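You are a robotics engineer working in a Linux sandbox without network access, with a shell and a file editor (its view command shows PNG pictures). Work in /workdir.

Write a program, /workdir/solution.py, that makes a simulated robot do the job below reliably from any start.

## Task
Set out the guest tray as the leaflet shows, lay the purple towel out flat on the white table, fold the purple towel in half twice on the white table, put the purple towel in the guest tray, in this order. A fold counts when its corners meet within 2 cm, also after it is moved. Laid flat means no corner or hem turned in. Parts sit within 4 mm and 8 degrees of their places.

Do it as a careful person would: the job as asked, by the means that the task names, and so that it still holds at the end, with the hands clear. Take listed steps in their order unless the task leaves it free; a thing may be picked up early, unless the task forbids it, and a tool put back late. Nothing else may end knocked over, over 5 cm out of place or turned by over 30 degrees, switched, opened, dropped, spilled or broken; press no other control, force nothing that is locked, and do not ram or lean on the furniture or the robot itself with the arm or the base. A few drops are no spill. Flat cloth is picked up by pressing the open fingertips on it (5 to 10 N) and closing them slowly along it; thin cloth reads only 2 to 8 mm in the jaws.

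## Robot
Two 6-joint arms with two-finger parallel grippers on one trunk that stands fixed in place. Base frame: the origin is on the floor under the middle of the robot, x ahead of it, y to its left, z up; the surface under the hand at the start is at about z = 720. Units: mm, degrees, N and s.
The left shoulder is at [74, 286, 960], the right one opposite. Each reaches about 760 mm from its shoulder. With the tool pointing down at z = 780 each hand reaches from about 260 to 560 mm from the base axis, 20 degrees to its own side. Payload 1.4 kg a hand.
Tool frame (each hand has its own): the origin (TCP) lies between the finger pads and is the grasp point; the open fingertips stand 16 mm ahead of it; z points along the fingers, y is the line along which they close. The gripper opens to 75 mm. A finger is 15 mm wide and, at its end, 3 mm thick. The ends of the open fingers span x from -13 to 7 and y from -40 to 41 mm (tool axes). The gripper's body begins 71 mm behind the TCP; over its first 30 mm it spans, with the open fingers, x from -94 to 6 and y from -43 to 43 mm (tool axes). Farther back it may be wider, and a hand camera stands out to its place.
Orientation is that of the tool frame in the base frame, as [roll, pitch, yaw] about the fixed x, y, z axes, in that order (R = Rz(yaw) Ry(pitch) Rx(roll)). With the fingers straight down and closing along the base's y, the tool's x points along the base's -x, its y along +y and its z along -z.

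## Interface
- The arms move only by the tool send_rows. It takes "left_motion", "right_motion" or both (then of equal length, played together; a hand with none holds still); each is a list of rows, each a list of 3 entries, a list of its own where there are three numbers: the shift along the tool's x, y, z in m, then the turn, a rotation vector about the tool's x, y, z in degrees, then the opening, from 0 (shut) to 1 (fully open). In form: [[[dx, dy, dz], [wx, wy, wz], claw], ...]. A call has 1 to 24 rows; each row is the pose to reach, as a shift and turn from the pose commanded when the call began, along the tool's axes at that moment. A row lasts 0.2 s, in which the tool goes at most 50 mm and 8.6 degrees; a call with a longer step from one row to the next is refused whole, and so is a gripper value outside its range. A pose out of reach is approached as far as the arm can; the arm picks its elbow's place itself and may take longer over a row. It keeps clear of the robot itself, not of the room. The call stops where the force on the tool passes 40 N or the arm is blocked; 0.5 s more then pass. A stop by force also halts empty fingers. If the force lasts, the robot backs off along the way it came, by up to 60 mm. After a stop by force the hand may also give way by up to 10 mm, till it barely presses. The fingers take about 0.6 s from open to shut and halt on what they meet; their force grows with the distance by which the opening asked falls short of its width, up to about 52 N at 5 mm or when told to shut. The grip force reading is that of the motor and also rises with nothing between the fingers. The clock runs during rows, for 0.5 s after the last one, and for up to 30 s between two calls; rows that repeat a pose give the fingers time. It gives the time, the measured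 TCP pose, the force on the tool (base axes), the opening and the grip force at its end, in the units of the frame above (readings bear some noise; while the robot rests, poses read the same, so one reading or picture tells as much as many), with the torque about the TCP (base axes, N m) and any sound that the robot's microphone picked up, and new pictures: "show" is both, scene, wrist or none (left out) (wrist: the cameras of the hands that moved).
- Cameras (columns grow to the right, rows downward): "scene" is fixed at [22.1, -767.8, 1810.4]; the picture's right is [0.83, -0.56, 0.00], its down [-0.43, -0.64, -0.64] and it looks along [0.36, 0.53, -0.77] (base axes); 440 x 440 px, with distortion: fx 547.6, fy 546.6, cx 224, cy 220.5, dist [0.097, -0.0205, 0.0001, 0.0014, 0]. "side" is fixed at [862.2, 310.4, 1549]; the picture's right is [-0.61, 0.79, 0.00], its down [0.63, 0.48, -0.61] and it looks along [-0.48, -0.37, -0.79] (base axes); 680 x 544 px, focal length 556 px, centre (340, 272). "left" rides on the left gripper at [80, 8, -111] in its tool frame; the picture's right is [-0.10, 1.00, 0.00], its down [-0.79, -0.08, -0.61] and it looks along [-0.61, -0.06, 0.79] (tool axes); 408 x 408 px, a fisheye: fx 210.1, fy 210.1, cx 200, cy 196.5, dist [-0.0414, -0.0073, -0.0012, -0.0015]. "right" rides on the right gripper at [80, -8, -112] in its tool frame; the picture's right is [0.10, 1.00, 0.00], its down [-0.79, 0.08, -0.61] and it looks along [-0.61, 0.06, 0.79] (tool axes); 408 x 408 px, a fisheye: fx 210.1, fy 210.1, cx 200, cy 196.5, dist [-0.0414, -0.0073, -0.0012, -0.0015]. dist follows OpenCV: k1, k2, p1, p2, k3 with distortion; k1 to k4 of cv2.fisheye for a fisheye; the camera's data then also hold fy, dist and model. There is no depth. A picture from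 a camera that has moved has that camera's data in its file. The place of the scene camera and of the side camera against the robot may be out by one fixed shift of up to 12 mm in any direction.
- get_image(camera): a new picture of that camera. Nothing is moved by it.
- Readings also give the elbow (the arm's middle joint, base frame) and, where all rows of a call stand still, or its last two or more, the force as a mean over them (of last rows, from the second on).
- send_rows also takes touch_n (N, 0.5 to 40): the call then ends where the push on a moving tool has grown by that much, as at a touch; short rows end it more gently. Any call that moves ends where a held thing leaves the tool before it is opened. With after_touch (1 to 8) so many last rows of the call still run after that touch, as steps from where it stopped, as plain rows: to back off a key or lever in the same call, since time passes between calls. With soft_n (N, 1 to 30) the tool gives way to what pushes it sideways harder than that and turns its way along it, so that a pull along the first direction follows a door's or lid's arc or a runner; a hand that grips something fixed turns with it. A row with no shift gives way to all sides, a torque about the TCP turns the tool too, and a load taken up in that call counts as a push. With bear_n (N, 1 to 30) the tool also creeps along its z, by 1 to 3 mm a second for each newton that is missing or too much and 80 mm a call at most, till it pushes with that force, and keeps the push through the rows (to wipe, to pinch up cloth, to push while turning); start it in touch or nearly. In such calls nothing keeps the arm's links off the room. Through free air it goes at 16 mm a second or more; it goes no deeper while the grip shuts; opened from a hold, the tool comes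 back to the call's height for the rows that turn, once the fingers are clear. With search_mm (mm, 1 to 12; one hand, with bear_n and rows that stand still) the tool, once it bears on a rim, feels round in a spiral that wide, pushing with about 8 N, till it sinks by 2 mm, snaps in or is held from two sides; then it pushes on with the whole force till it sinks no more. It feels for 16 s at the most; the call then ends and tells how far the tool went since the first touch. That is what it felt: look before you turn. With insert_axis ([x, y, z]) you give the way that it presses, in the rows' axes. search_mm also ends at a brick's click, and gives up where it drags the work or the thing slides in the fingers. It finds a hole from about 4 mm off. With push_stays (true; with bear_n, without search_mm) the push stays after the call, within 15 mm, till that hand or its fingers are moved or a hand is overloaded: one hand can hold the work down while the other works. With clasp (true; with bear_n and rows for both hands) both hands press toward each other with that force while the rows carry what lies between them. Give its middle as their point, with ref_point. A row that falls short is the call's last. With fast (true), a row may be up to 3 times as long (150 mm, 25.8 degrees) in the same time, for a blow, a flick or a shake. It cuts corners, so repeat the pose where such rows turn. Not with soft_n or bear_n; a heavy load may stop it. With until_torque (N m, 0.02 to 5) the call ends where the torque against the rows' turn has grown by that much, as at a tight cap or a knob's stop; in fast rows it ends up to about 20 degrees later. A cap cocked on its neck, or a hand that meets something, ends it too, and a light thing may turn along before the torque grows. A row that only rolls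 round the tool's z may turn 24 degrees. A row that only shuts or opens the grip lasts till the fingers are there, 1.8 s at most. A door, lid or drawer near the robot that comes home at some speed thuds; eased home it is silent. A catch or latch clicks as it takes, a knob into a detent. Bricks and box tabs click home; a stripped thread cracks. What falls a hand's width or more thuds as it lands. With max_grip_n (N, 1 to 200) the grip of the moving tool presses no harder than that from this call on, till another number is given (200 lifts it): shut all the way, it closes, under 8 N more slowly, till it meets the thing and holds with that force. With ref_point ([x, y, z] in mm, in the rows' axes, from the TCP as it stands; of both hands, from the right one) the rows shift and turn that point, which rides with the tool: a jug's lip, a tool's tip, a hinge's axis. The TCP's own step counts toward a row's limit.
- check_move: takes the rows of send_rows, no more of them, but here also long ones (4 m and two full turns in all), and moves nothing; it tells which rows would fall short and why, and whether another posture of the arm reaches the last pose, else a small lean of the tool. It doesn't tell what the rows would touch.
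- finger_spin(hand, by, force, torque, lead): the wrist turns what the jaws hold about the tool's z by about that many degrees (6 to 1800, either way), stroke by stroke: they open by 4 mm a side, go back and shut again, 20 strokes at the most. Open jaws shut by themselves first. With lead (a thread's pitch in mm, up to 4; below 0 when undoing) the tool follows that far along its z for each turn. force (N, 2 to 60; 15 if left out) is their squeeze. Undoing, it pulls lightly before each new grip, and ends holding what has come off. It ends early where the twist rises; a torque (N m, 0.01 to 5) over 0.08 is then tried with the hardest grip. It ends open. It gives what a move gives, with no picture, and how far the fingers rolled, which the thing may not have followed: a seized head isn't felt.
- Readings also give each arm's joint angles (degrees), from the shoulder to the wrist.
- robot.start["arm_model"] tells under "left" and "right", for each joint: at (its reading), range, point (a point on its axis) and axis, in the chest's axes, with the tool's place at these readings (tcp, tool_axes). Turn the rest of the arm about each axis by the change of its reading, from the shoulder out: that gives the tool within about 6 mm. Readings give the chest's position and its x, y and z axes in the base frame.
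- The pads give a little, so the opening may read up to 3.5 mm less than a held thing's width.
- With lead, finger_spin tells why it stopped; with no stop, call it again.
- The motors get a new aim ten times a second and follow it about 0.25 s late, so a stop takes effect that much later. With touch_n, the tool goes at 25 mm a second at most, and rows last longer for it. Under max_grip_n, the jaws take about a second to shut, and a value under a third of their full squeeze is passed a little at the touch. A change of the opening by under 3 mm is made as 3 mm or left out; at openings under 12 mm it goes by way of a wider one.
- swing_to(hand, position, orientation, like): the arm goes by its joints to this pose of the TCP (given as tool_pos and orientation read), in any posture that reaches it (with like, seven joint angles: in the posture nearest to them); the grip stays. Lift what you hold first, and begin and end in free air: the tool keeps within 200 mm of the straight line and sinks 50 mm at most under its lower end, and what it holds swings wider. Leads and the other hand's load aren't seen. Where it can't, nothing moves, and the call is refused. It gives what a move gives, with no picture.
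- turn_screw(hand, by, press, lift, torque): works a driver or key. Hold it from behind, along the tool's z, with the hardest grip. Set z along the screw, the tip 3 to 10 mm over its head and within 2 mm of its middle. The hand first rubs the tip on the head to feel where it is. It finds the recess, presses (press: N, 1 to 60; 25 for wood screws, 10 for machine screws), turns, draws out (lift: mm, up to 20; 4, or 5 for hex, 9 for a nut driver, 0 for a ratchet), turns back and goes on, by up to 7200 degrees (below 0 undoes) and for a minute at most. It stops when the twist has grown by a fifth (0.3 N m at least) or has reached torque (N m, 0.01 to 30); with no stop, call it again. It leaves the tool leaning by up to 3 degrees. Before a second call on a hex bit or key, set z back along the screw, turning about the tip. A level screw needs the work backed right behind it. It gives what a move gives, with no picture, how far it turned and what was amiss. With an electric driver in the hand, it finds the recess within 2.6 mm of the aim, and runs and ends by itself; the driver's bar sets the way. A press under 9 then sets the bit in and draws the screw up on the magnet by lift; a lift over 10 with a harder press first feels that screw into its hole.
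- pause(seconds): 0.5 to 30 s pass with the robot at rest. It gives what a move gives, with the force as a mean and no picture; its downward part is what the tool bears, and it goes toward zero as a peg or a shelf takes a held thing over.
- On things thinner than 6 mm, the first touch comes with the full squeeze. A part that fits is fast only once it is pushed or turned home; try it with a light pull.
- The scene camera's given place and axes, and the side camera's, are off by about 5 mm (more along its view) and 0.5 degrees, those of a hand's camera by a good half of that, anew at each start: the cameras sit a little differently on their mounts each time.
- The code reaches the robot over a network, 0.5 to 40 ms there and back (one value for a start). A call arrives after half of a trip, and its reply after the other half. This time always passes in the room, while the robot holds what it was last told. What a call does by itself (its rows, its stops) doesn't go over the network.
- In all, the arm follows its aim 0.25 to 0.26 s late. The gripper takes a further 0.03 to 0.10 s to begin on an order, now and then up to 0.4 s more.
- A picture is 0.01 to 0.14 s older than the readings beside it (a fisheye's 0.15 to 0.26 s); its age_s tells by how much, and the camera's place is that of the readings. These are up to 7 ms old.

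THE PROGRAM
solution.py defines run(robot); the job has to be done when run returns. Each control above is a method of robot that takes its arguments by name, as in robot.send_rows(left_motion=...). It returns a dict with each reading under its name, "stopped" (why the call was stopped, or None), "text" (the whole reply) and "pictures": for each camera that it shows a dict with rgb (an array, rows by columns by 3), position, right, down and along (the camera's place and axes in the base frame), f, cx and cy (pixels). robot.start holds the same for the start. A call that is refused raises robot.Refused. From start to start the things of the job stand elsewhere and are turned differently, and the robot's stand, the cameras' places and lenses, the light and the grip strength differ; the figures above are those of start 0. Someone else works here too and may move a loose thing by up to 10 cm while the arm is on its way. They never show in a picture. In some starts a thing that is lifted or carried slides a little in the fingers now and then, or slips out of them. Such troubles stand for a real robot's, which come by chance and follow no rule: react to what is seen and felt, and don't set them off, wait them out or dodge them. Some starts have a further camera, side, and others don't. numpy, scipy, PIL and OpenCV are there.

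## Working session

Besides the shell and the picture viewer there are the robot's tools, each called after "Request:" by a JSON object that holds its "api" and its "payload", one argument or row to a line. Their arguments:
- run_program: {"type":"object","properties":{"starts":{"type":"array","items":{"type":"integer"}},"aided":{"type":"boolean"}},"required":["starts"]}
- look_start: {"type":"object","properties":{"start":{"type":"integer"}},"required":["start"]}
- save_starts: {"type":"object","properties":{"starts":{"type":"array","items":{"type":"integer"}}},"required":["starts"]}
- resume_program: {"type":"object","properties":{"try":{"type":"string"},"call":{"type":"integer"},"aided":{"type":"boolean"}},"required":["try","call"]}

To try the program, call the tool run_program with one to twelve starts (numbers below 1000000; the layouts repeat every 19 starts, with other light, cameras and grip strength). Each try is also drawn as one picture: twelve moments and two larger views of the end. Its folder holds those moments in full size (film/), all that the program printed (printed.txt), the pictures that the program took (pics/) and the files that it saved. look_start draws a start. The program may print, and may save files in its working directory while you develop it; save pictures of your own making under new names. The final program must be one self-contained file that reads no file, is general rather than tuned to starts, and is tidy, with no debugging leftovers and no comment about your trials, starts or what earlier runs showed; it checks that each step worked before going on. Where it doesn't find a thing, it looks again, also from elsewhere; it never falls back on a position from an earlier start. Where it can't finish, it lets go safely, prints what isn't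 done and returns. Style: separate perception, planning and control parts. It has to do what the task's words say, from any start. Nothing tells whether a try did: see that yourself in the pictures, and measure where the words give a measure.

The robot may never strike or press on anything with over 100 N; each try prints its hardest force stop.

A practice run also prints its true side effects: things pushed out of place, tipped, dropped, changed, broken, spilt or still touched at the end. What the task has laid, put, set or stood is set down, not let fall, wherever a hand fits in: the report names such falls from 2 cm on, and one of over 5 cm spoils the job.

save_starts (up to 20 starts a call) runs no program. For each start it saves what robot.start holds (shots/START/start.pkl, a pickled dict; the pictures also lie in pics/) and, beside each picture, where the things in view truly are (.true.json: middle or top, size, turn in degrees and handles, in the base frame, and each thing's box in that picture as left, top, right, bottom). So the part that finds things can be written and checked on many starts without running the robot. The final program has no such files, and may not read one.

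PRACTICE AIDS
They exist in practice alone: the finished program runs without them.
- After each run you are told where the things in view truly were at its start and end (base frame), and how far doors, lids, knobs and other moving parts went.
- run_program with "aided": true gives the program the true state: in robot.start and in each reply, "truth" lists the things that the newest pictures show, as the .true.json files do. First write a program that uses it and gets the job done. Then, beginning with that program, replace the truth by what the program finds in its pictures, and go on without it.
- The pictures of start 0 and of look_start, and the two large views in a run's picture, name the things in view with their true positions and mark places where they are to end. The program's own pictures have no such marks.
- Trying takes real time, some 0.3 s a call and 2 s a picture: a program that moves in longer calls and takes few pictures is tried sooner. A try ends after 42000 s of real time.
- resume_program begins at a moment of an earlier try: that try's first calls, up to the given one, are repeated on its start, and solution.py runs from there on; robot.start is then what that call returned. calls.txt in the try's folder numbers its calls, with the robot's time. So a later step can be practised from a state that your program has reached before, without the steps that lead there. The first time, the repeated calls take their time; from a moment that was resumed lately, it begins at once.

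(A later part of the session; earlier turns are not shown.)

```bash
cd /workdir && cat src/i_towel_plan.py src/f_towel.py
```

```text
# =============================================================================
# Planning: the towel
# =============================================================================

LEAST_CLOTH = {1: 1.5, 2: 5.0}


def turned(way, degrees):
    return turn([0, 0, degrees])[:2, :2] @ way


class Workplace:
    """Where the towel is worked on: left of the board, clear of the robot, in reach of both hands."""

    def __init__(self, board):
        self.board_side = board.p[1] + BOARD_HALF[1]
        self.right = float(np.clip(20.0, self.board_side + 45, self.board_side + 100))
        self.middle = self.right + TOWEL_WIDTH / 2
        self.near = max(240.0, board.p[0] - BOARD_HALF[0] - 10)
        self.far = 682.0
        self.fold_lines = {1: 292.0, 2: 312.0}
        self.turned = vec(428.0, self.middle - 20)
        self.right_hand_far = self.board_side < 25
        self.stacked = vec(self.near + (115 if self.right_hand_far else 130), max(self.board_side + 118, 75.0))
        self.stacked_heading = -15.0 if self.right_hand_far else 15.0
        self.bounds = vec(130.0, self.board_side - 120), vec(800.0, self.board_side + 520)


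class Pull:
    """Fingertips pressed on the cloth draw it along. They begin at `start`, and each leg adds stations."""

    def __init__(self, start, yaw):
        self.stations = [(start, yaw)]

    def by(self, shift, swing=0.0):
        start, yaw = self.stations[-1]
        count = math.ceil(max(norm(shift) / 45, abs(swing) / 12))
        self.stations += [(start + shift * k / count, yaw + swing * k / count) for k in range(1, count + 1)]
        return self

    def around(self, lever, swing):
        """Swings about the point that lies `lever` from the fingers."""
        start, yaw = self.stations[-1]
        for angle in np.linspace(0, swing, math.ceil(abs(swing) / 12) + 1)[1:]:
            self.stations.append((start + lever - turned(lever, angle), yaw + angle))
        return self

    def poses(self, model, z):
        poses = []
        for place, yaw in self.stations:
            clear_of_body = min(0.0, (place[0] - 295) * 0.3) * max(0.0, math.cos(math.radians(yaw)))
            poses.append(tips_level_at(model, at_height(place, z), yaw, clear_of_body))
        return poses

    def room(self, model):
        return min(model.room(pose) for pose in self.poses(model, TABLE))


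def flattening_pulls(towel, place):
    """Pulls that take the towel further toward lying flat in its place, the best first; none once it does."""
    far, near = (towel.far_right + towel.far_left) / 2, (towel.near_right + towel.near_left) / 2
    far_way = -left_of(unit(towel.far_left - towel.far_right))
    near_way = -left_of(unit(towel.near_left - towel.near_right))
    slack = TOWEL_LENGTH - towel.lengths
    misplaced = (min(towel.near_right[0], towel.near_left[0]) < 218 or towel.near_right[0] > place.near + 75
                 or abs(heading(near_way)) > 14 or not -30 < near[1] - place.middle < 45)
    if slack.max() < 14 and not misplaced:
        return []
    room_ahead = place.far - far[0]
    if slack.min() > 40 or misplaced:
        ends = [(far - far_way * 22, far_way, vec(place.far - 22, place.middle + 10)),
                (near + near_way * 22, near_way, vec(place.near + 10, place.middle))]
        return [Pull(start, heading(way)).by(end - start, -heading(way)) for start, way, end in ends[0 if room_ahead > 30 else 1:]]
    ends = [(near + near_way * 22, -towel.ahead), (far - far_way * 22, towel.ahead)]
    side = towel.left * (1 if slack[1] > slack[0] else -1)
    return [Pull(start + side * aside, heading(towel.ahead)).by(way * (slack.max() + 25))
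            for aside in (80, 40) for start, way in (ends if near[0] - place.near > room_ahead else ends[::-1])]


def tow(towel, swing, target):
    """The pull that turns the towel by `swing` and takes its middle nearest to the target.

    Drawn by one edge, the cloth follows like a trailer: it stays flat, and turns about a point beyond its middle.
    """
    choices = []
    for way, half in zip((towel.ahead, towel.left, -towel.ahead, -towel.left), np.tile(towel.half, 2)):
        hitch = half - 30
        if hitch < 55 and abs(swing) > 20:
            continue
        pivot = 0.32 * norm(towel.half) ** 2 / hitch
        rest = target - towel.middle - pivot * (turned(way, swing) - way)
        drawn = way * np.clip(rest @ way, 0, 140)
        yaw = wrap(heading(way) + swing / 2 + 20, 180) - 20 - swing / 2
        choices.append((norm(rest - drawn), Pull(towel.middle + way * hitch, yaw).by(drawn).around(-way * (hitch + pivot), swing)))
    return min(choices, key=lambda choice: choice[0])[1]


def next_turn(towel, place):
    """The pull that takes the doubled towel further toward lying with its hems on the right; None once it does."""
    across_stripes = towel.ahead if towel.hems[0] else towel.left
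    swing = -45 - wrap(heading(across_stripes) + 45, 180)
    if abs(swing) > 65:
        return tow(towel, swing / 2, towel.middle + vec(38 if swing < 0 else -5, 90))
    off = towel.middle - place.turned
    if abs(swing) < 14 and min(towel.near_left[0], towel.near_right[0]) > 262 and off[0] < 50 and abs(off[1]) < 38:
        return None
    return tow(towel, swing, place.turned)


def next_stack_turn(towel, place):
    """The pull that takes the folded towel further toward lying with its hems farthest; None once it does."""
    across_stripes = towel.ahead if towel.hems[0] else towel.left
    swing = 45 - wrap(heading(across_stripes) - place.stacked_heading + 45, 180)
    if abs(swing) > 50:
        return tow(towel, swing / 2, place.stacked + vec(25, 25))
    off = towel.middle - place.stacked
    if abs(swing) < 9 and -14 < off[0] < 25 and -16 < off[1] < 22:
        return None
    return tow(towel, swing, place.stacked)


class End:
    """A corner of the towel beside which a hand pinches, and how the hand stands there.

    `flank` is 1 for a corner on the left and -1 on the right; `inward` is 1 at the near edge and -1 at the far one.
    """

    def __init__(self, arm, corner, flank, yaw, lean, inset, drift=0.0, hover=0.0, trust=0.0, onward=0.0, inward=1, least=0.0):
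        self.arm, self.corner, self.flank, self.yaw, self.lean, self.inset = arm, corner, flank, yaw, lean, inset
        self.drift, self.hover, self.trust, self.onward, self.inward, self.least = drift, hover, trust, onward, inward, least
        self.goal = None


class Edge:
    """The towel is pinched beside two corners: one finger stands on the table and one on the cloth, `bite`
    from the edge, and they shut on the tuck that rises between them."""

    def __init__(self, towel, layers, ends):
        self.layers, self.ends, self.hems, self.way = layers, ends, towel.hems, towel.ahead
        self.bite = TUNE["bite", layers]
        self.opening = self.bite + TUNE["outside", layers]
        self.top = TABLE + layers * LAYER
        self.follow = self.opening / 4

    def side(self, end):
        return left_of(self.way) * end.flank

    def inward(self, end):
        return self.way * end.inward

    def yaw(self, end):
        return heading(self.way) + end.yaw

    def pinch_pose(self, end):
        middle = end.corner + self.inward(end) * (self.bite - self.opening / 2) - self.side(end) * end.inset
        return tips_level_at(end.arm.model, at_height(middle, TABLE + TUNE["level", self.layers]), self.yaw(end), end.lean,
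                             self.inward(end) * TUNE["tilt", self.layers])


class Fold(Edge):
    """The near edge is lifted and laid over onto the far edge. Its tucks unroll the way that it is carried."""

    def __init__(self, towel, layers, place, left, right):
        super().__init__(towel, layers, [End(right, towel.near_right, -1, 90.0, *TUNE["right", layers], least=LEAST_CLOTH[layers]),
                                         End(left, towel.near_left, 1, 90.0, *TUNE["left", layers], least=LEAST_CLOTH[layers])])
        self.length = TOWEL_LENGTH if layers == 1 else TOWEL_WIDTH
        self.free = self.length / 2 - self.bite
        self.hover = 58.0 if layers == 1 else 48.0
        self.middle = towel.middle + self.way * (place.fold_lines[layers] - towel.middle[0]) / self.way[0]

    def raised(self):
        """Poses that lift the edge and draw the rest of the cloth till its middle is near the fold's line."""
        span = norm(self.ends[0].arm.tip[:2] - self.ends[-1].arm.tip[:2]) + sum(end.inset for end in self.ends)
        poses = {}
        for end in self.ends:
            place = self.middle - self.way * 38 + self.side(end) * (span / 2 - end.inset)
            end.goal = place + self.way * (self.length / 2 + 38) + self.side(end) * end.inset
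            high = tips_at(end.arm.model, at_height(place, TABLE + 1.42 * self.free - 19), self.yaw(end), end.lean)
            poses[end.arm] = [end.arm.pose.shifted(UP * 30), high]
        return poses

    def square_to_goals(self):
        self.way = left_of(unit(self.ends[0].goal - self.ends[1].goal))

    def pose(self, end, short, height):
        place = end.goal - self.way * short - self.side(end) * end.inset + left_of(self.way) * end.drift
        return tips_at(end.arm.model, at_height(place, self.top + height), self.yaw(end), end.lean)

    def arc(self, end):
        """Keeps the lifted cloth just slack enough that the fold doesn't roll beyond the middle."""
        heights = np.linspace(self.free, self.hover, 4)
        return [self.pose(end, height + self.bite + spare + TUNE['back', self.layers, end.flank], height) for height, spare in zip(heights, (22, 4, -8, -17))]


class Carry(Edge):
    """The folded towel is pinched at both its ends beside its open side, and carried between the hands like a
    stretcher. Only its closed side hangs down, so the layers can't shift at the corners.

    It is lifted toward that side and set down away from it, so that what hangs always trails. The hands lean
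    apart to keep one's wrist clear of the other's forearm; the right one stands up again beside the bottles.
    """

    def __init__(self, towel, place, bay, left, right):
        inset = TUNE["inset"]
        self.leans = dict(zip((right, left), TUNE["leans", place.right_hand_far]))
        ends = [End(arm, towel.far_left if far else towel.near_left, 1, yaw, self.leans[arm][0], inset,
                    inward=-1 if far else 1, least=9.5 if far else 6.0)
                for arm, yaw, far in ((right, 90.0, place.right_hand_far), (left, -90.0, not place.right_hand_far))]
        super().__init__(towel, 4, ends)
        self.follow = (self.opening - 12) * 0.45
        self.bay, self.hanging = bay, TOWEL_WIDTH / 2 - inset
        self.first_touch, self.rest = -68.0, 72.0 - inset
        self.span = None

    def held(self, end, point, yaw, lean, reach=tips_at):
        return reach(end.arm.model, point, yaw + end.yaw, lean, direction(yaw) * end.inward * TUNE["tilt", 4])

    def in_bay(self, end, along, height, spread=0.0):
        """The hand over the bay, from where the towel first touches (1) to where it rests (0)."""
        point = self.bay.outward((-end.inward * (self.span / 2 + spread), self.rest + along * (self.first_touch - self.rest), height))
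        _, carrying, resting = self.leans[end.arm]
        return self.held(end, point, self.bay.yaw, resting + along * (carrying - resting), tips_at if along > 0.5 else tips_level_at)

    def way_over(self):
        self.span = -sum(end.arm.tip[:2] @ self.inward(end) for end in self.ends)
        ways = {}
        for end in self.ends:
            lifts = [at_height(-self.side(end) * aside, up) * self.hanging for aside, up in ((0.05, 0.2), (0.45, 0.75), (0.75, 1.2), (0.75, 1.65))]
            leans = np.linspace(lean_of(end.arm.pose), self.leans[end.arm][1], len(lifts))
            ways[end.arm] = [self.held(end, end.arm.tip + lift, heading(self.way), lean) for lift, lean in zip(lifts, leans)]
            ways[end.arm].append(self.in_bay(end, 1.0, 1.5 * self.hanging))
        return ways

    def way_down(self):
        return {end.arm: [self.in_bay(end, along, up * self.hanging) for along, up in ((1.0, 1.05), (0.62, 0.72), (0.25, 0.4), (0.0, 0.2))]
                for end in self.ends}

    def at_rest(self, spread=0.0):
        return {end.arm: self.in_bay(end, 0.0, TUNE["level", 4], spread) for end in self.ends}


def at_level(pose, z):
    return Pose(at_height(pose.p, z), pose.R)


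# =============================================================================
# Perception: the towel
# =============================================================================

CLOTH_RIM = 2.5
HEM_BAND = 7.5


def left_of(way):
    return vec(-way[1], way[0])


class Line:
    """A line on the table through `point`; `normal` points off the cloth."""

    def __init__(self, point, normal):
        self.point, self.normal = np.array(point[:2], float), unit(normal)

    def beyond(self, point):
        return float((point[:2] - self.point) @ self.normal)

    def moved(self, distance):
        return Line(self.point + self.normal * distance, self.normal)

    def foot(self, point):
        return point[:2] - self.normal * self.beyond(point)

    def meet(self, other):
        return np.linalg.solve([self.normal, other.normal], [self.normal @ self.point, other.normal @ other.point])


class ClothSight:
    """What a few pictures show of the purple cloth, asked for by places in the world."""

    def __init__(self, *views):
        self.views = views
        self.layers = []
        for view in views:
            purple = np.clip(view.saturation / 0.3 - 0.5, 0, 1) * view.coloured(268, 27, 0.0, 25)
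            self.layers.append(np.dstack([purple, view.unknown()]).astype(np.float32))

    def purple(self, places, z):
        """From 0 to 1 at each place, as the nearest camera that sees it has it; nan where none does."""
        points = np.concatenate([places, np.full(places.shape[:-1] + (1,), z)], axis=-1)
        result, nearest = np.full(places.shape[:-1], np.nan), np.full(places.shape[:-1], np.inf)
        for view, layers in zip(self.views, self.layers):
            values = sample(layers, view.project(points))
            distance = np.linalg.norm(points - view.camera.p, axis=-1)
            better = (values[..., 1] < 0.1) & (distance < nearest)
            result[better], nearest[better] = values[..., 0][better], distance[better]
        return result

    def border(self, middle, normal, length, z, reach=20.0, outermost=False):
        """The line near `middle` where the purple ends toward `normal`; None if it isn't seen."""
        along, offsets = np.arange(-length / 2, length / 2 + 1, 3.0), np.arange(-reach - 10, reach + 4, 0.5)
        side = left_of(normal)
        profiles = self.purple(middle + along[:, None, None] * side + offsets[None, :, None] * normal, z)
        found = []
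        for place, profile in zip(along, profiles):
            ends = [k for k in np.flatnonzero((profile[:-1] > 0.5) & (profile[1:] <= 0.5))
                    if 20 <= k < len(offsets) - 6 and (profile[k - 20:k] > 0.5).all() and (profile[k + 1:k + 6] <= 0.5).all()]
            if ends:
                found.append((place, offsets[ends].max() if outermost else min(offsets[ends], key=abs)))
        if len(found) < 5:
            return None
        places, shifts = np.array(found).T
        weights = (np.abs(shifts - np.median(shifts)) < 4 + 0.1 * length) * 1.0
        design = np.c_[np.ones(len(places)), places]
        for scale in (6.0, 3.0, 2.0, 2.0):
            shift, slope = np.linalg.solve(design.T @ (design * weights[:, None]) + np.diag([1e-6, 150.0]),
                                           design.T @ (weights * shifts))
            weights = 1 / (1 + ((shifts - shift - slope * places) / scale) ** 2) ** 2
        if weights.sum() < 3.5:
            return None
        return Line(middle + normal * (shift + 0.25), normal - slope * side)

    def edge(self, middle, normal, length, z, reach=20.0, hem=False):
        """An outer edge of the cloth. At a hem a white band lies beyond the purple."""
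        line = self.border(middle, normal, length, z, reach, outermost=not hem)
        return line and line.moved(HEM_BAND if hem else -CLOTH_RIM)

    def stripe(self, middle, normal, length, z, reach=28.0):
        near = self.border(middle - normal * STRIPE_WIDTH / 2, normal, length, z, reach)
        far = near and self.border(near.point + near.normal * STRIPE_WIDTH, -near.normal, length, z, 7.0)
        return far and Line((near.point + far.point) / 2, near.normal - far.normal)

    def corner(self, guess, way, side, z, reach, hems):
        """The edges that face `way` and `side` and meet near the guess; None unless both are seen."""
        lines = [Line(guess, way), Line(guess, side)]
        for search in (reach, 8.0):
            for k in (1, 0):
                own, other = lines[k], lines[1 - k]
                middle = own.foot(own.meet(other) - other.normal * 45)
                lines[k] = self.edge(middle, own.normal, 66.0, z, search, hems[k])
                if lines[k] is None:
                    return None
        return lines


class Outline:
    """The towel as it lies: its corners far right, far left, near left and near right, and the area it covers.

    `hems` tells whether the stripes run along its far edge, and whether along its right one.
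    """

    def __init__(self, corners, area, hems):
        self.corners, self.area, self.hems = np.array(corners), area, hems
        self.far_right, self.far_left, self.near_left, self.near_right = self.corners
        self.middle = self.corners.mean(axis=0)
        self.ahead = unit(self.far_right + self.far_left - self.near_left - self.near_right)
        self.left = left_of(self.ahead)
        self.half = vec(self.ahead @ (self.far_right + self.far_left - 2 * self.middle),
                        self.left @ (self.far_left + self.near_left - 2 * self.middle)) / 2
        self.lengths = vec(norm(self.far_right - self.near_right), norm(self.far_left - self.near_left))
        self.widths = vec(norm(self.near_left - self.near_right), norm(self.far_left - self.far_right))


def find_towel(sight, z, near_corner, far_corner):
    """The outline of the largest piece of purple cloth between these bounds; None unless it is seen well."""
    cell = 2.0
    places = np.stack(np.meshgrid(*[np.arange(low, high, cell) for low, high in zip(near_corner, far_corner)],
                                  indexing="ij"), axis=-1)
    purple = sight.purple(places, z)
    cloth = cv2.morphologyEx((purple > 0.5).astype(np.uint8), cv2.MORPH_OPEN, np.ones((3, 3)))
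    cloth = ndimage.binary_fill_holes(cv2.morphologyEx(cloth, cv2.MORPH_CLOSE, np.ones((11, 11)), borderValue=0))
    labels, count = ndimage.label(cloth)
    if count == 0:
        return None
    cloth = labels == 1 + np.argmax(np.bincount(labels.ravel())[1:])
    around = ndimage.binary_dilation(cloth, iterations=3) & ~cloth
    if cloth.sum() * cell ** 2 < 12000 or np.isnan(purple[around]).mean() > 0.25:
        return None
    slopes = np.array(np.gradient(cv2.GaussianBlur(np.nan_to_num(purple, nan=1.0), (0, 0), 1.5)))
    across_stripes = np.sum((slopes[0] + 1j * slopes[1])[ndimage.binary_erosion(cloth, iterations=6)] ** 2)
    grain = np.angle(across_stripes, deg=True) / 2
    ahead, hems = direction(wrap(grain, 90.0)), (abs(grain) < 45, abs(grain) >= 45)
    points, corners = places[cloth], []
    for end, flank in ((1, -1), (1, 1), (-1, 1), (-1, -1)):
        way, side = ahead * end, left_of(ahead) * flank
        rough = points[np.argmax(points @ (way + side))]
        lines = sight.corner(rough, way, side, z, 14.0, hems)
        fine = rough if lines is None else lines[0].meet(lines[1])
        corners.append(fine if norm(fine - rough) < 14 else rough)
    return Outline(corners, cloth.sum() * cell ** 2, hems)
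```

```bash
cd /workdir && cat src/j_control.py src/k_scene.py src/h_plan.py src/a_geometry.py
```

```text
# =============================================================================
# Control: moving the true hands through the world
# =============================================================================

MOST_ROWS = 24
JOINT_STEP = vec(7.5, 7.5, 7.5, 7.5, 7.5, 10.0)


class Trouble(Exception):
    """A step did not work."""


def in_steps(starts, waypoints, stride, swing, least=1):
    """Poses for one row each, taking several hands together in straight lines through their waypoints."""
    rows = []
    for goals in waypoints:
        steps = [start.step_to(goal) for start, goal in zip(starts, goals)]
        count = max(least, *[math.ceil(max(norm(step[:3]) / stride, norm(step[3:]) / swing)) for step in steps])
        rows += [[start.blend(goal, (k + 1) / count) for start, goal in zip(starts, goals)] for k in range(count)]
        starts = goals
    return rows


@dataclass
class Aim:
    """What an arm is told: the pose as its motors read it, the opening, and how hard the fingertips press down.

    `wish` is the true pose that this is meant to bring about, `slack` the side of its friction that each joint
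    is on, and `spare` what else its aim needs to be ahead of it.
    """

    pose: Pose
    opening: float
    press: float = 0.0
    wish: Pose = None
    slack: np.ndarray = 0.0
    spare: np.ndarray = 0.0
    rows: int = 1


class Body:
    """The robot's controls, with its latest readings."""

    def __init__(self, robot):
        self.robot = robot
        self.left, self.right = Arm(self, "left"), Arm(self, "right")
        self.take(robot.start)

    def take(self, readings):
        self.readings = readings
        for arm in (self.left, self.right):
            arm.joints = arm.model.joints_of(readings, arm.side)
            arm.width = float(readings[arm.side + "_gripper_width"])
            arm.force = np.array(readings[arm.side + "_force"], float)

    def send(self, aims, **options):
        """Sends {arm: [aim for each row]}; gives why the call ended early, or None."""
        motions = {arm.side + "_motion": arm.rows_for(own) for arm, own in aims.items()}
        self.take(self.robot.send_rows(**motions, **options))
        ended = self.readings["stopped"] or next((key for key in self.readings if "out of reach" in key), None)
        for arm, own in aims.items():
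            arm.aim = own[-1]
            if ended:
                arm.aim = Aim(read_pose(self.readings, arm.side), own[-1].opening)
        return ended

    def move(self, goals, stride=35.0, swing=7.0, rows=1, dwell=0, opening=None, press=None, **options):
        """Takes {arm: [waypoints]} together in straight lines, in at least so many rows, while the opening and
        the press change evenly to the given ones. Gives why that ended early, or None."""
        arms = list(goals)
        count = max(len(own) for own in goals.values())
        waypoints = [[own[min(k, len(own) - 1)] for own in goals.values()] for k in range(count)]
        starts = [arm.stand for arm in arms]
        path = in_steps(starts, waypoints, stride, swing)
        if len(path) < rows:
            path = [[start.blend(goal, (k + 1) / rows) for start, goal in zip(starts, waypoints[-1])] for k in range(rows)]
        ramp = np.r_[np.arange(1, len(path) + 1) / len(path), np.ones(dwell)]
        path += [path[-1]] * dwell
        wishes = {}
        for k, arm in enumerate(arms):
            openings = arm.aim.opening + (0 if opening is None else opening - arm.aim.opening) * ramp
            presses = arm.aim.press + (0 if press is None else press - arm.aim.press) * ramp
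            wishes[arm] = list(zip([poses[k] for poses in path], openings, presses))
        done, ended = 0, None
        while done < len(path) and not ended:
            aims = {arm: [arm.aim] for arm in arms}
            for together in zip(*[arm.aims_for(wishes[arm][done:done + MOST_ROWS]) for arm in arms]):
                parts = in_steps([own[-1].pose for own in aims.values()], [[aim.pose for aim in together]], 48.0, 8.4,
                                 min(max(aim.rows for aim in together), 8))
                if len(aims[arms[0]]) + len(parts) > MOST_ROWS + 1:
                    break
                for k, (own, aim) in enumerate(zip(aims.values(), together)):
                    own += [replace(aim, pose=poses[k]) for poses in parts]
                done += 1
            ended = self.send({arm: own[1:] for arm, own in aims.items()}, **options)
        return ended

    def settle(self, goals, tolerance=1.0, tries=3, **options):
        """Takes out what the soft joints leave of the way to {arm: pose}."""
        for _ in range(tries):
            off = {arm: [goal] for arm, goal in goals.items() if norm((arm.pose.p - goal.p) * vec(1, 1, 0.5)) > tolerance}
            if off:
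                self.move(off, dwell=1, **options)

    def shift(self, arms, shift, **options):
        return self.move({arm: [arm.stand.shifted(shift)] for arm in arms}, **options)

    def jaws(self, arms, opening, **options):
        """Takes the fingers there with the hands at rest."""
        return self.send({arm: [replace(arm.aim, opening=opening)] for arm in arms}, **options)

    def pause(self, seconds):
        self.take(self.robot.pause(seconds=seconds))


class Arm:
    """One arm, spoken to in poses of its true hand in the world."""

    def __init__(self, body, side):
        start = body.robot.start
        self.body, self.side = body, side
        self.model = ArmModel(start, side)
        self.given_mount = read_pose(start, side).inverse() @ camera_pose(start["pictures"][side])
        self.mount = self.given_mount
        self.mount_errors, self.whites = [], []
        self.joints = self.width = self.force = None
        self.aim = Aim(read_pose(start, side), FULL_OPENING)

    @property
    def pose(self):
        return self.model.true_chain(self.joints)[0]

    @property
    def tip(self):
        return self.pose.outward(UP * FINGERTIP)

    @property
    def stand(self):
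        """Where the next move starts. Pressed fingertips stick, so their place tells little about the aim."""
        return self.aim.wish if self.aim.press else self.pose

    def aims_for(self, wishes):
        """Aims that take the true hand from where it is through these (pose, opening, press).

        Each joint keeps the lead that its aim has over it in free air. The lead is changed by what
        friction takes where the joint turns back, and by what the joint gives under the press.
        """
        model, joints, slack, spare = self.model, self.joints, self.aim.slack, self.aim.spare
        if self.aim.press:
            joints = self._joints_for(self.aim.wish, joints)
        else:
            told = model.solve(self.aim.pose, joints, model.chain)
            spare = 0.0 if told is None else told - joints - model.lead(joints, slack, 0.0)
        aims = []
        for pose, opening, press in wishes:
            before, joints = joints, self._joints_for(pose, joints)
            slack = np.clip(slack + (joints - before) / 0.15, -1, 1)
            told = model.chain(joints + spare + model.lead(joints, slack, press))[0]
            rows = int(np.max(np.abs(joints - before) / JOINT_STEP) + 0.9) or 1
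            aims.append(Aim(told, opening, press, pose, slack, spare, rows))
        return aims

    def _joints_for(self, pose, near):
        """Where the arm is too short for the pose, the hand leans outward till it gets there."""
        outward = direction(heading(pose.p - self.model.base))
        for lean in range(0, 50, 2):
            joints = self.model.solve(Pose(pose.p, turn(vec(outward[1], -outward[0], 0) * lean) @ pose.R), near)
            if joints is not None and self.model.to_stops(joints)[2:4].min() > 1.0:
                return joints
        raise Trouble(f"the {self.side} hand can't reach {np.round(pose.p)}")

    def move(self, *waypoints, **options):
        return self.body.move({self: waypoints}, **options)

    def shift(self, shift, **options):
        return self.move(self.stand.shifted(shift), **options)

    def settle(self, goal, **options):
        self.body.settle({self: goal}, **options)

    def jaws(self, opening, **options):
        return self.body.jaws([self], opening, **options)

    def ease_to(self, goal, tries=4):
        """Comes to a pose finely: each joint arrives the way that it will go on turning when the hand sinks."""
        for _ in range(tries):
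            joints = self._joints_for(goal, self.joints)
            higher = self._joints_for(goal.shifted(UP * 3), joints)
            run_up = self.model.true_chain(higher + np.where(higher - joints > 0.01, 0.4, -0.4))[0]
            ended = self.move(run_up, run_up, goal, stride=12, dwell=2)
            trace("  ease", goal.step_to(self.pose) * 10)  #dev
            if norm(self.pose.p - goal.p) > 10:
                ended = ended or "something is in its way"
            if ended or norm((self.pose.p - goal.p)[:2]) < 0.6:
                break
        return ended

    def can_reach(self, *waypoints):
        """Whether the robot would let the hand go through these poses to the last one."""
        aims = self.aims_for([(pose, self.aim.opening, 0.0) for pose in waypoints[-MOST_ROWS:]])
        reply = self.body.robot.check_move(**{self.side + "_motion": self.rows_for(aims)})
        "short" in reply["text"] and trace("  reach", reply["text"][26:150])  #dev
        return not any("would fall short" in key for key in reply)

    def rows_for(self, aims):
        steps = [self.aim.pose.inverse() @ aim.pose for aim in aims]
        return [[(step.p / 1000).tolist(), turn_vector(step.R).tolist(), float(np.clip(aim.opening / FULL_OPENING, 0, 1))]
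                for step, aim in zip(steps, aims)]

    def learn_touch(self, z):
        """The fingertips stand on something of this height."""
        before = self.pose
        self.model.learn_height(self.joints, vec(-6 * np.sign(before.R[2, 0]), 0, FINGERTIP), z)
        self.aim.wish = self.pose @ before.inverse() @ self.stand

    def picture(self):
        picture = self.body.robot.get_image(camera=self.side)["pictures"][self.side]
        return View(picture, self.pose @ self.mount, self.mount, self.width, self.whites)

    def learn_mount(self, view):
        errors = measure_mount(view, self.given_mount)
        if errors is not None:
            self.mount_errors.append(errors)
            self.mount = view.mount = self.given_mount.nudged(np.median(self.mount_errors, axis=0))


# =============================================================================
# The job: finding the tray, and teaching each arm where it truly is
# =============================================================================

# Places from the tray's middle, heights, yaws and leans; the last two of each hand are spares.
TEACHING_STATIONS = {
    "left": ((-20, 150, 890, -70, 10), (70, 130, 860, -20, 15), (20, 110, 900, 50, 0), (0, 170, 930, -40, 15), (0, 150, 900, 10, 0)),
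    "right": ((0, -120, 930, 0, 10), (0, -60, 880, -60, 0), (20, 0, 880, 30, 20), (-30, 130, 880, 80, 25), (0, 0, 940, 0, 0), (0, -80, 900, 45, 10)),
}


class Scene:
    """Where the tray and its board are. Every picture that shows the tray refines the model of its arm."""

    def __init__(self, body):
        self.body = body
        self.tray = self.board = None

    def look(self, arm):
        view = arm.picture()
        fit = fit_tray(view, self.tray, vec(3, 3, 3, 0.6, 0.6, 0.6), (5, 3, 2, 2))
        if fit.share < 0.4 and fit.agreeing < 150 and self._find_moved_tray(view):
            return view
        if fit.agreeing > 45 and fit.share > 0.4:
            view.camera = view.camera.nudged(fit.values)
            arm.model.learn(arm.joints, arm.mount, view.camera, fit.information)
        return view

    def _find_moved_tray(self, view):
        rough = search_tray(view, self.tray.yaw + np.arange(-30.0, 31.0, 5.0))
        if rough is None:
            return False
        fit = fit_tray(view, rough, vec(15, 15, 1, 0.2, 0.2, 4), (10, 7, 5, 3, 2, 2))
        if fit.agreeing < 150 or fit.share < 0.6:
            return False
        tray = view.camera @ view.camera.nudged(fit.values).inverse() @ rough
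        self.tray = on_floor(tray.outward(UP * TRAY_TOP), tray.yaw)
        return True

    def sight_tray(self, arm):
        """Teaches an arm that may still be far off; tells whether its picture showed the tray."""
        view = arm.picture()
        arm.learn_mount(view)
        tray = self.tray or search_tray(view)
        if tray is None:
            return False
        for start in (view.camera, match_tray_area(view, tray)):
            view.camera = start
            for reaches in ((12, 9, 7, 5, 3, 2), (4, 3, 2, 2)):
                fit = fit_tray(view, tray, vec(60, 60, 60, 10, 10, 10), reaches)
                view.camera = view.camera.nudged(fit.values)
            if fit.agreeing > 130 and fit.share > 0.55:
                if self.tray is None:
                    self.tray, self.board = tray, tray @ on_floor(BOARD_MIDDLE)
                arm.model.learn(arm.joints, arm.mount, view.camera, fit.information)
                return True
        return False

    def find_tray(self):
        left, right = self.body.left, self.body.right
        if self.sight_tray(left) or self.sight_tray(right):
            return
        for y in (-200.0, -350.0, -80.0):
            right.move(Pose((380, y, 980), hand_axes()), dwell=2)
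            if self.sight_tray(right):
                return
        raise Trouble("the tray isn't found")

    def teach(self, arm):
        """Shows the tray to the hand's camera in several postures."""
        stations, seen = TEACHING_STATIONS[arm.side], 0
        for x, y, z, yaw, lean in stations:
            pose = in_reach(arm.model, self.tray.p + vec(x, y, z), yaw, lean)
            if arm.model.room(pose) > 2:
                arm.move(pose, dwell=2)
                seen += self.sight_tray(arm)
            if seen == len(stations) - 2:
                break
        if seen < 2:
            raise Trouble(f"the {arm.side} hand's camera doesn't show the tray clearly")

    def get_ready(self):
        left = self.body.left
        self.find_tray()
        self.teach(left)
        left.move(in_reach(left.model, (330, max(self.tray.p[1] + 450, 250), 930), 0.0, 10.0))
        self.teach(self.body.right)


# =============================================================================
# Planning: hand poses
# =============================================================================


def least_lean(model, pose_at, most=50.0):
    """The pose_at(lean) with the least lean that the arm reaches with room to spare, or else the roomiest."""
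    rooms = []
    for lean in np.arange(0.0, most + 1, 5.0):
        rooms.append(model.room(pose_at(lean)))
        if rooms[-1] > 5:
            low, high = max(lean - 5, 0), lean
            while high - low > 1:
                middle = (low + high) / 2
                low, high = (low, middle) if model.room(pose_at(middle)) > 5 else (middle, high)
            return pose_at(high)
    return pose_at(5.0 * np.argmax(rooms))


def lean_of(pose):
    return math.degrees(math.acos(min(-pose.R[2, 2], 1.0)))


def leaning_out(model, point, axes, lean):
    """These axes with the fingers swung away from the arm's shoulder."""
    outward = direction(heading(point - model.base))
    return turn(vec(outward[1], -outward[0], 0) * lean) @ axes


def in_reach(model, point, yaw, lean=0.0):
    """The hand at this point, leaning outward as far as the arm needs."""
    point = np.array(point, float)
    return least_lean(model, lambda more: Pose(point, leaning_out(model, point, hand_axes(yaw, lean), more)))


def on_tips(point, axes):
    return Pose(point - axes[:, 2] * FINGERTIP + UP * 6 * abs(axes[2, 0]), axes)


def tilting(tilt):
    """Raises the finger toward `tilt`, by turning the hand so many degrees as that vector is long."""
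    return turn((tilt[1], -tilt[0], 0))


def tips_at(model, point, yaw, lean=0.0, tilt=(0.0, 0.0)):
    """The hand with its fingertips at this point, leaning outward as far as the arm needs."""
    return least_lean(model, lambda more: on_tips(point, leaning_out(model, point, tilting(tilt) @ hand_axes(yaw, lean), more)))


def tips_level_at(model, point, yaw, lean=0.0, tilt=(0.0, 0.0)):
    """The hand with its fingertips at this point: to reach it, it leans only about the line of closing."""
    sense = 1 if abs(wrap(heading(point - model.base) - yaw)) < 90 else -1
    return least_lean(model, lambda more: on_tips(point, tilting(tilt) @ hand_axes(yaw, lean + sense * more)), 40.0)
import math
from dataclasses import dataclass, replace

import cv2
import numpy as np
from scipy import ndimage, optimize
from scipy.spatial.transform import Rotation

# =============================================================================
# Geometry
# =============================================================================

UP = np.array([0.0, 0.0, 1.0])
FINGERS_DOWN = np.diag([-1.0, 1.0, -1.0])


def vec(*values):
    return np.array(values, float)


def norm(v):
    return float(np.linalg.norm(v))


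def unit(v):
    return np.asarray(v, float) / max(norm(v), 1e-9)


def at_height(xy, z):
    return vec(xy[0], xy[1], z)


def heading(v):
    return math.degrees(math.atan2(v[1], v[0]))


def direction(degrees):
    return vec(math.cos(math.radians(degrees)), math.sin(math.radians(degrees)))


def wrap(degrees, period=360.0):
    return (degrees + period / 2) % period - period / 2


def turn(rotation_vector):
    """Rotation matrix of a rotation vector in degrees."""
    return cv2.Rodrigues(np.radians(np.asarray(rotation_vector, float)))[0]


def turn_vector(matrix):
    return Rotation.from_matrix(matrix).as_rotvec(degrees=True)


def hand_axes(yaw=0.0, lean=0.0, towards=None):
    """Fingers down, turned by yaw, their tips then swung by lean to the heading `towards`."""
    way = direction(yaw if towards is None else towards)
    return turn(vec(way[1], -way[0], 0.0) * lean) @ turn([0, 0, yaw]) @ FINGERS_DOWN


class Pose:
    """A rigid frame: place p in mm and axes R as columns."""

    def __init__(self, p=(0.0, 0.0, 0.0), R=None):
        self.p = np.array(p, float)
        self.R = np.eye(3) if R is None else np.array(R, float)

    def __matmul__(self, other):
        return Pose(self.p + self.R @ other.p, self.R @ other.R)

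    def inverse(self):
        return Pose(-self.R.T @ self.p, self.R.T)

    def outward(self, points):
        return np.asarray(points, float) @ self.R.T + self.p

    def inward(self, points):
        return (np.asarray(points, float) - self.p) @ self.R

    def shifted(self, shift):
        return Pose(self.p + shift, self.R)

    def nudged(self, step):
        """Shifted by step[:3] and turned about its own origin by step[3:], in outer axes."""
        return Pose(self.p + step[:3], turn(step[3:]) @ self.R)

    def step_to(self, other):
        return np.r_[other.p - self.p, turn_vector(other.R @ self.R.T)]

    def blend(self, other, share):
        return self.nudged(self.step_to(other) * share)

    @property
    def yaw(self):
        return heading(self.R[:, 0])
```

```bash
cd /workdir && cat exp/e35.py exp/dev.py t103.py t100.py
```

```text
TUNE={"sweep":(22,15),('bite',1):30,('bite',2):44,('outside',1):18,('outside',2):18,('stripe',1):7,('stripe',-1):3,'per height':1.5,
 ('right',1):(12,30,27,55,.4,16.5),('left',1):(0,20,3,43,.85,12),('right',2):(25,26,-4,0,0,12),('left',2):(-20,26,-1,0,0,12),
 ('back',1,1):0,('back',1,-1):0,('back',2,-1):5,('back',2,1):1,('tip',-1):36,('tip',1):36,('tilt',1):0,('tilt',2):5,('level',1):1,('level',2):2,
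 ('outside',4):14,('level',4):7,('tilt',4):7,('bite',4):48,'inset':42,('leans',True):((12,27,8),(25,35,35)),('leans',False):((28,32,8),(20,25,22))}
def fake_towel(rec,w,scene,short=False):
        C=[np.array(rec.truth['purple towel']['own_corners'])[:,:2]];p=w.place
        def rect(c,hx,hy,h=0,hems=(True,False)): return Outline([np.array(c)+turned(vec(a*hx,b*hy),h) for a,b in((1,-1),(1,1),(-1,1),(-1,-1))],1,hems)
        S=rect((392,p.turned[1]),68,102,0,(False,True))
        seq=[Outline(C[0],1,(True,False)),rect((p.near+205,p.middle),205,135),rect((394,p.middle),102,135),rect((432,p.middle+90),102,135,-43),rect(p.turned,135,102,4,(False,True)),S]
        seq+=[rect(p.stacked+25,68,102,38,(False,True))]+[rect(p.stacked+vec(*eval(os.environ.get('OFF','0,0'))),102,68,p.stacked_heading+float(os.environ.get('DH',0)))]*5
        if C[0][:2,0].mean()<p.far-30: seq.insert(1,rect((p.far-120,p.middle),120,135))
        if short: return seq[-1]
        globals()['find_towel']=lambda *a:seq.pop(0)
        ClothSight.corner=ClothSight.edge=ClothSight.stripe=lambda *a,**k:None;scene.look=lambda a:a.picture()
def experiment(robot):
    rec,body,scene,L,R=begin(robot)
    w=TowelWork(body,scene)
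    if rec.fake: fake_towel(rec,w,scene)
    say('variant',(-1,0),'yb',w.place.board_side)
    w.park_right()
    if rec.fake and os.environ.get('SHORT'): t=fake_towel(rec,w,scene,True);L.move(in_reach(L.model,(400,w.place.middle,930),0))
    else:
        t=w.lay_flat();rec.towel('FLAT')
        t=w.fold_once(t);rec.towel('FOLD1')
        t=w.turn_doubled(t);rec.towel('TURNED')
        t=w.fold_again(t);rec.towel('FOLD2')
        t=w.turn_stack(t);rec.towel('STACKED');rec.state(body,scene)
    say('use C');w.carry(t,scene.tray@Pose(at_height(BAY,TRAY_FLOOR)));w.part_hands();rec.towel('END')
# ---------------------------------------------------------------- development harness
import os, pickle, builtins, traceback
np.set_printoptions(precision=1, suppress=True, linewidth=220)
START = int(os.getcwd().split('start')[-1].split('_')[0]) if 'start' in os.getcwd() else 0
VARIANT = START // 19
_out = open('out.txt', 'w') if 'runs' in os.getcwd() else None
def say(*a): builtins.print(*a, file=_out, flush=True)
def wall():
    open('.t', 'w').write('x'); return os.stat('.t').st_mtime
class Recorder:
    def __init__(s, robot):
        s.robot = robot; s.start = robot.start; s.Refused = robot.Refused; s.truth = {}; s.n = 0; s.t0 = wall(); s.f = open('log.pkl', 'wb'); s.clock = 0
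        s.keep('start', {}, robot.start)
    def keep(s, name, kw, res):
        for t in res.get('truth', []): s.truth[t['name']] = t
        s.clock = res.get('clock', s.clock)
        pickle.dump((name, kw, res), s.f); s.f.flush(); return res
    def __getattr__(s, name):
        def call(**kw):
            s.n += 1
            res = s.keep(name, kw, getattr(s.robot, name)(**kw))
            odd = [f'{k}:{str(v)[:70]}' for k, v in res.items() if ('short' in k or 'sound' in k or 'reach' in k) and v]
            if res.get('stopped') or odd: say(f'   #{s.n} t={s.clock}', (res.get('stopped') or '')[:90], odd or '')
            return res
        return call
    def mark(s, *a): say(f'#{s.n} t={s.clock:.0f} w={wall() - s.t0:.0f}', *a)
    def state(s, body, scene):
        pickle.dump(dict(n=s.n, tray=(scene.tray.p, scene.tray.R), board=(scene.board.p, scene.board.R), truth=s.truth, start={k: v for k, v in s.start.items()},
                         **{a.side: (a.aim.pose.p, a.aim.pose.R, a.aim.opening, a.aim.press, a.aim.slack, a.model.errors, a.model.sightings, a.mount.p, a.mount.R) for a in (body.left, body.right)}), open(f'state{s.n}.pkl', 'wb'))
    def towel(s, tag='', cam=None):
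        if cam: s.get_image(camera=cam)
        t = s.truth['purple towel']; C = np.array(t['own_corners'])
        s.mark('TOWEL', tag, C.astype(int).tolist(), 'sides', np.linalg.norm(C - np.roll(C, -1, 0), axis=1).astype(int), 'top', t['top_z'], 'open', t['lies_open']); return C
REC = []
def fmt(a):
    if isinstance(a, (tuple, list)) and any(isinstance(b, np.ndarray) for b in a): return ' '.join(fmt(b) for b in a) + ' |'
    return str(np.round(a).astype(int).tolist()).replace(' ', '') if isinstance(a, np.ndarray) else str(a).replace(', ', ',')
NAMES={'shampoo bottle':'small shampoo bottle','conditioner bottle':'small conditioner bottle','body wash bottle':'small body wash bottle','lotion bottle':'small lotion bottle','soap dish':'china soap dish','soap':'guest soap','jar':'cotton pad jar','lid':'wooden jar lid'}
def trace(*a, truth=False, part=None):
    t = REC[0].truth.get('purple towel') if truth else None; more = ['TRUE', fmt(np.array(t['own_corners'])), t['lies_open']] if t else []
    if part is not None and NAMES[part.name] in REC[0].truth:
        q = REC[0].truth[NAMES[part.name]]; T = REC[0].truth['bamboo guest tray']['centre']; c = at_height(q['centre'], q['foot_top_z'][0])
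        more = ['| err', fmt(part.pose.outward(UP * part.shape.height / 2) - q['centre']), 'seat', fmt(c - at_height(T, 0) - part.seat), 'tilt', q['tilt']]
    REC[0].mark(*[fmt(round(b, 1) if isinstance(b, float) else b) for b in a], *more)
def keep_tags(rec, scene):
    tags = {}; look = scene.look
    def tagged(arm):
        v = look(arm); import sys; f = sys._getframe(2); w = f.f_locals.get('self'); p = f.f_locals.get('wanted') or f.f_locals.get('part') or getattr(w, 'load', None)
        if arm.side == 'right':
            tags[rec.n] = (f.f_code.co_name, p and p.name, v.camera.p, v.camera.R, v.mount.p, v.mount.R, v.opening, arm.pose.p, arm.pose.R, scene.tray.p, dict(rec.truth)); pickle.dump(tags, open('tags.pkl', 'wb'))
        return v
    scene.look = tagged
def begin(robot, teach=('left', 'right')):
    rec = Recorder(robot); REC[:] = [rec]; body = Body(rec); scene = Scene(body); L, R = body.left, body.right
    if rec.truth:
        t = rec.truth['bamboo guest tray']['centre']; scene.tray = on_floor(t); scene.board = scene.tray @ on_floor(BOARD_MIDDLE)
    rec.fake = getattr(type(robot), 'fake', False)
    if rec.fake: scene.sight_tray = lambda arm: True; scene.look = lambda arm: arm.picture()
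    scene.get_ready()
    rec.mark('taught')
    return rec, body, scene, L, R
def resumed(robot, path):
    S = pickle.load(open(path, 'rb')); now = robot.start; rec = Recorder(robot); REC[:] = [rec]; rec.start = S['start']; rec.truth = {**S['truth'], **rec.truth}; rec.fake = False
    body = Body(rec); scene = Scene(body); scene.tray = Pose(*S['tray']); scene.board = Pose(*S['board'])
    for a in (body.left, body.right):
        v = S[a.side]; a.aim = Aim(Pose(v[0], v[1]), v[2], slack=v[4]); a.model.errors, a.model.sightings, a.mount = v[5], v[6], Pose(v[7], v[8])
    body.pause(0.5)
    return rec, body, scene, body.left, body.right
def run(robot):
    try: experiment(robot)
    except Exception: say('CRASH', *[l.split(', ', 1)[-1][:150] for l in traceback.format_exc().split('\n')[1:] if l.startswith('  File') or not l.startswith(' ')][-6:]); builtins.print('failed, see out.txt')
from t100 import *
import collections
def fit_line(found,middle,normal,length):
    if len(found)<5: return None
    side=left_of(normal);places,shifts=np.array(found).T
    weights=(np.abs(shifts-np.median(shifts))<4+0.1*length)*1.0;design=np.c_[np.ones(len(places)),places]
    for scale in (6.,3.,2.,2.):
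        shift,slope=np.linalg.solve(design.T@(design*weights[:,None])+np.diag([1e-6,150.]),design.T@(weights*shifts));weights=1/(1+((shifts-shift-slope*places)/scale)**2)**2
    return None if weights.sum()<3.5 else Line(middle+normal*(shift+.25),normal-slope*side)
def rim(S,middle,normal,length,z,reach,th,step=3.):
    along,offsets=np.arange(-length/2,length/2+1,step),np.arange(-reach,reach+4,.5)
    P=S.purple(middle+along[:,None,None]*left_of(normal)+offsets[None,:,None]*normal,z);found=[]
    for a,p in zip(along,P):
        k=np.flatnonzero(p>th)
        if len(k) and k[-1]<len(p)-5 and not np.isnan(p[k[-1]:k[-1]+5]).any(): found.append((a,offsets[k[-1]]))
    return fit_line(found,middle,normal,length)
R=collections.defaultdict(list);W={}
for o in load(side='right'):
    C=o['C'];key=o['kind'],o['k']
    if key==('corner',0): v=unit((C[1]-C[0])[:2]);W[o['run']]=v,-left_of(v)
    v,u=W[o['run']];c=(C[0] if o['kind']=='corner' else C[1])[:2];way=-v if o['kind']=='corner' else v;S=ClothSight(o['view']);g=o['guess']
    if key in(('goal',2),('corner',2)): continue
    for th in(.15,.4):
        for ins,ln in((20,30),(30,50)):
            l=rim(S,g-way*ins,u,ln,721,26 if key!=('goal',0) else 40,th);R[key,'u',th,ins].append(-l.beyond(c) if l else np.nan)
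    for ins,ln,z in((14,18,729),(22,30,729),(45,66,729)):
        l=S.border(c-u*ins,way,ln,z if key[0]=='goal' else 724,24,True) if ln>20 else rim(S,c-u*ins,way,ln,z if key[0]=='goal' else 724,24,.5,1.5)
        R[key,'v',ins].append(-l.beyond(c) if l else np.nan);R[key,'v12',ins].append(-l.beyond((C[1]+C[2])[:2]/2) if l and key[0]=='goal' else np.nan)
for k,r in R.items():
    r=np.array(r)
    if not np.isnan(r).all(): print(k,len(r),'none',np.isnan(r).sum(),'mean %.1f sd %.1f'%(np.nanmean(r),np.nanstd(r)),np.nanpercentile(r,[0,5,50,95,100]))
"""dataset of fold-2 corner/goal views -> tmp/cv_RUN.pkl ; load(runs) yields dicts with .view"""
from dbg import *
import sys,re,os
def make(run):
    s=open(f'runs/{run}/out.txt').read()
    if 'TOWEL FOLD2' not in s: return
    V={v[0]:v for v in views(run)};out=[];log=logs(run);F=np.array(eval(re.search(r'TOWEL FOLD2 (\[\[.*?\]\])',s)[1]))
    for layers,a,b in((1,'TOWEL FLAT','TOWEL FOLD1'),(2,'TOWEL TURNED','TOWEL FOLD2')):
        cnt={}
        for n,kind,guess,found in re.findall(r'#(\d+) t=\d+ w=\d+ (corner|goal) (\S+) (\S+)',s[s.index(a):s.index(b)]):
            n=int(n);v=V[n];k=cnt[v[1],kind]=cnt.get((v[1],kind),-1)+1;w=v[2];pic=log[n][2]['pictures'][v[1]]
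            white=(np.asarray(pic['rgb'],float).sum((0,1))/w.rgb.sum((0,1)))*WHITE
            if layers==2: out.append(dict(run=run,layers=layers,kind=kind,k=k,side=v[1],guess=np.array(eval(guess),float),found=eval(found),pic=pic,cam=(w.camera.p,w.camera.R),mount=(w.mount.p,w.mount.R),op=w.opening,white=white,C=v[3],tip=v[4].outward(UP*16),n=n,F=F))
    pickle.dump(out,open(f'tmp/cv_{run}.pkl','wb'))
def load(runs='0*',**want):
    for f in sorted(glob.glob(f'tmp/cv_{runs}.pkl')):
        for o in pickle.load(open(f,'rb')):
            if all(o[k]==v for k,v in want.items()): o['view']=View(o['pic'],Pose(*o['cam']),Pose(*o['mount']),o['op'],[o['white']]*5);yield o
if __name__=='__main__':
  for r in sys.argv[1:]:
    for d in sorted(glob.glob(f'runs/{r}_start*')):
        if not os.path.exists(f'tmp/cv_{d[5:]}.pkl'): make(d[5:])
```

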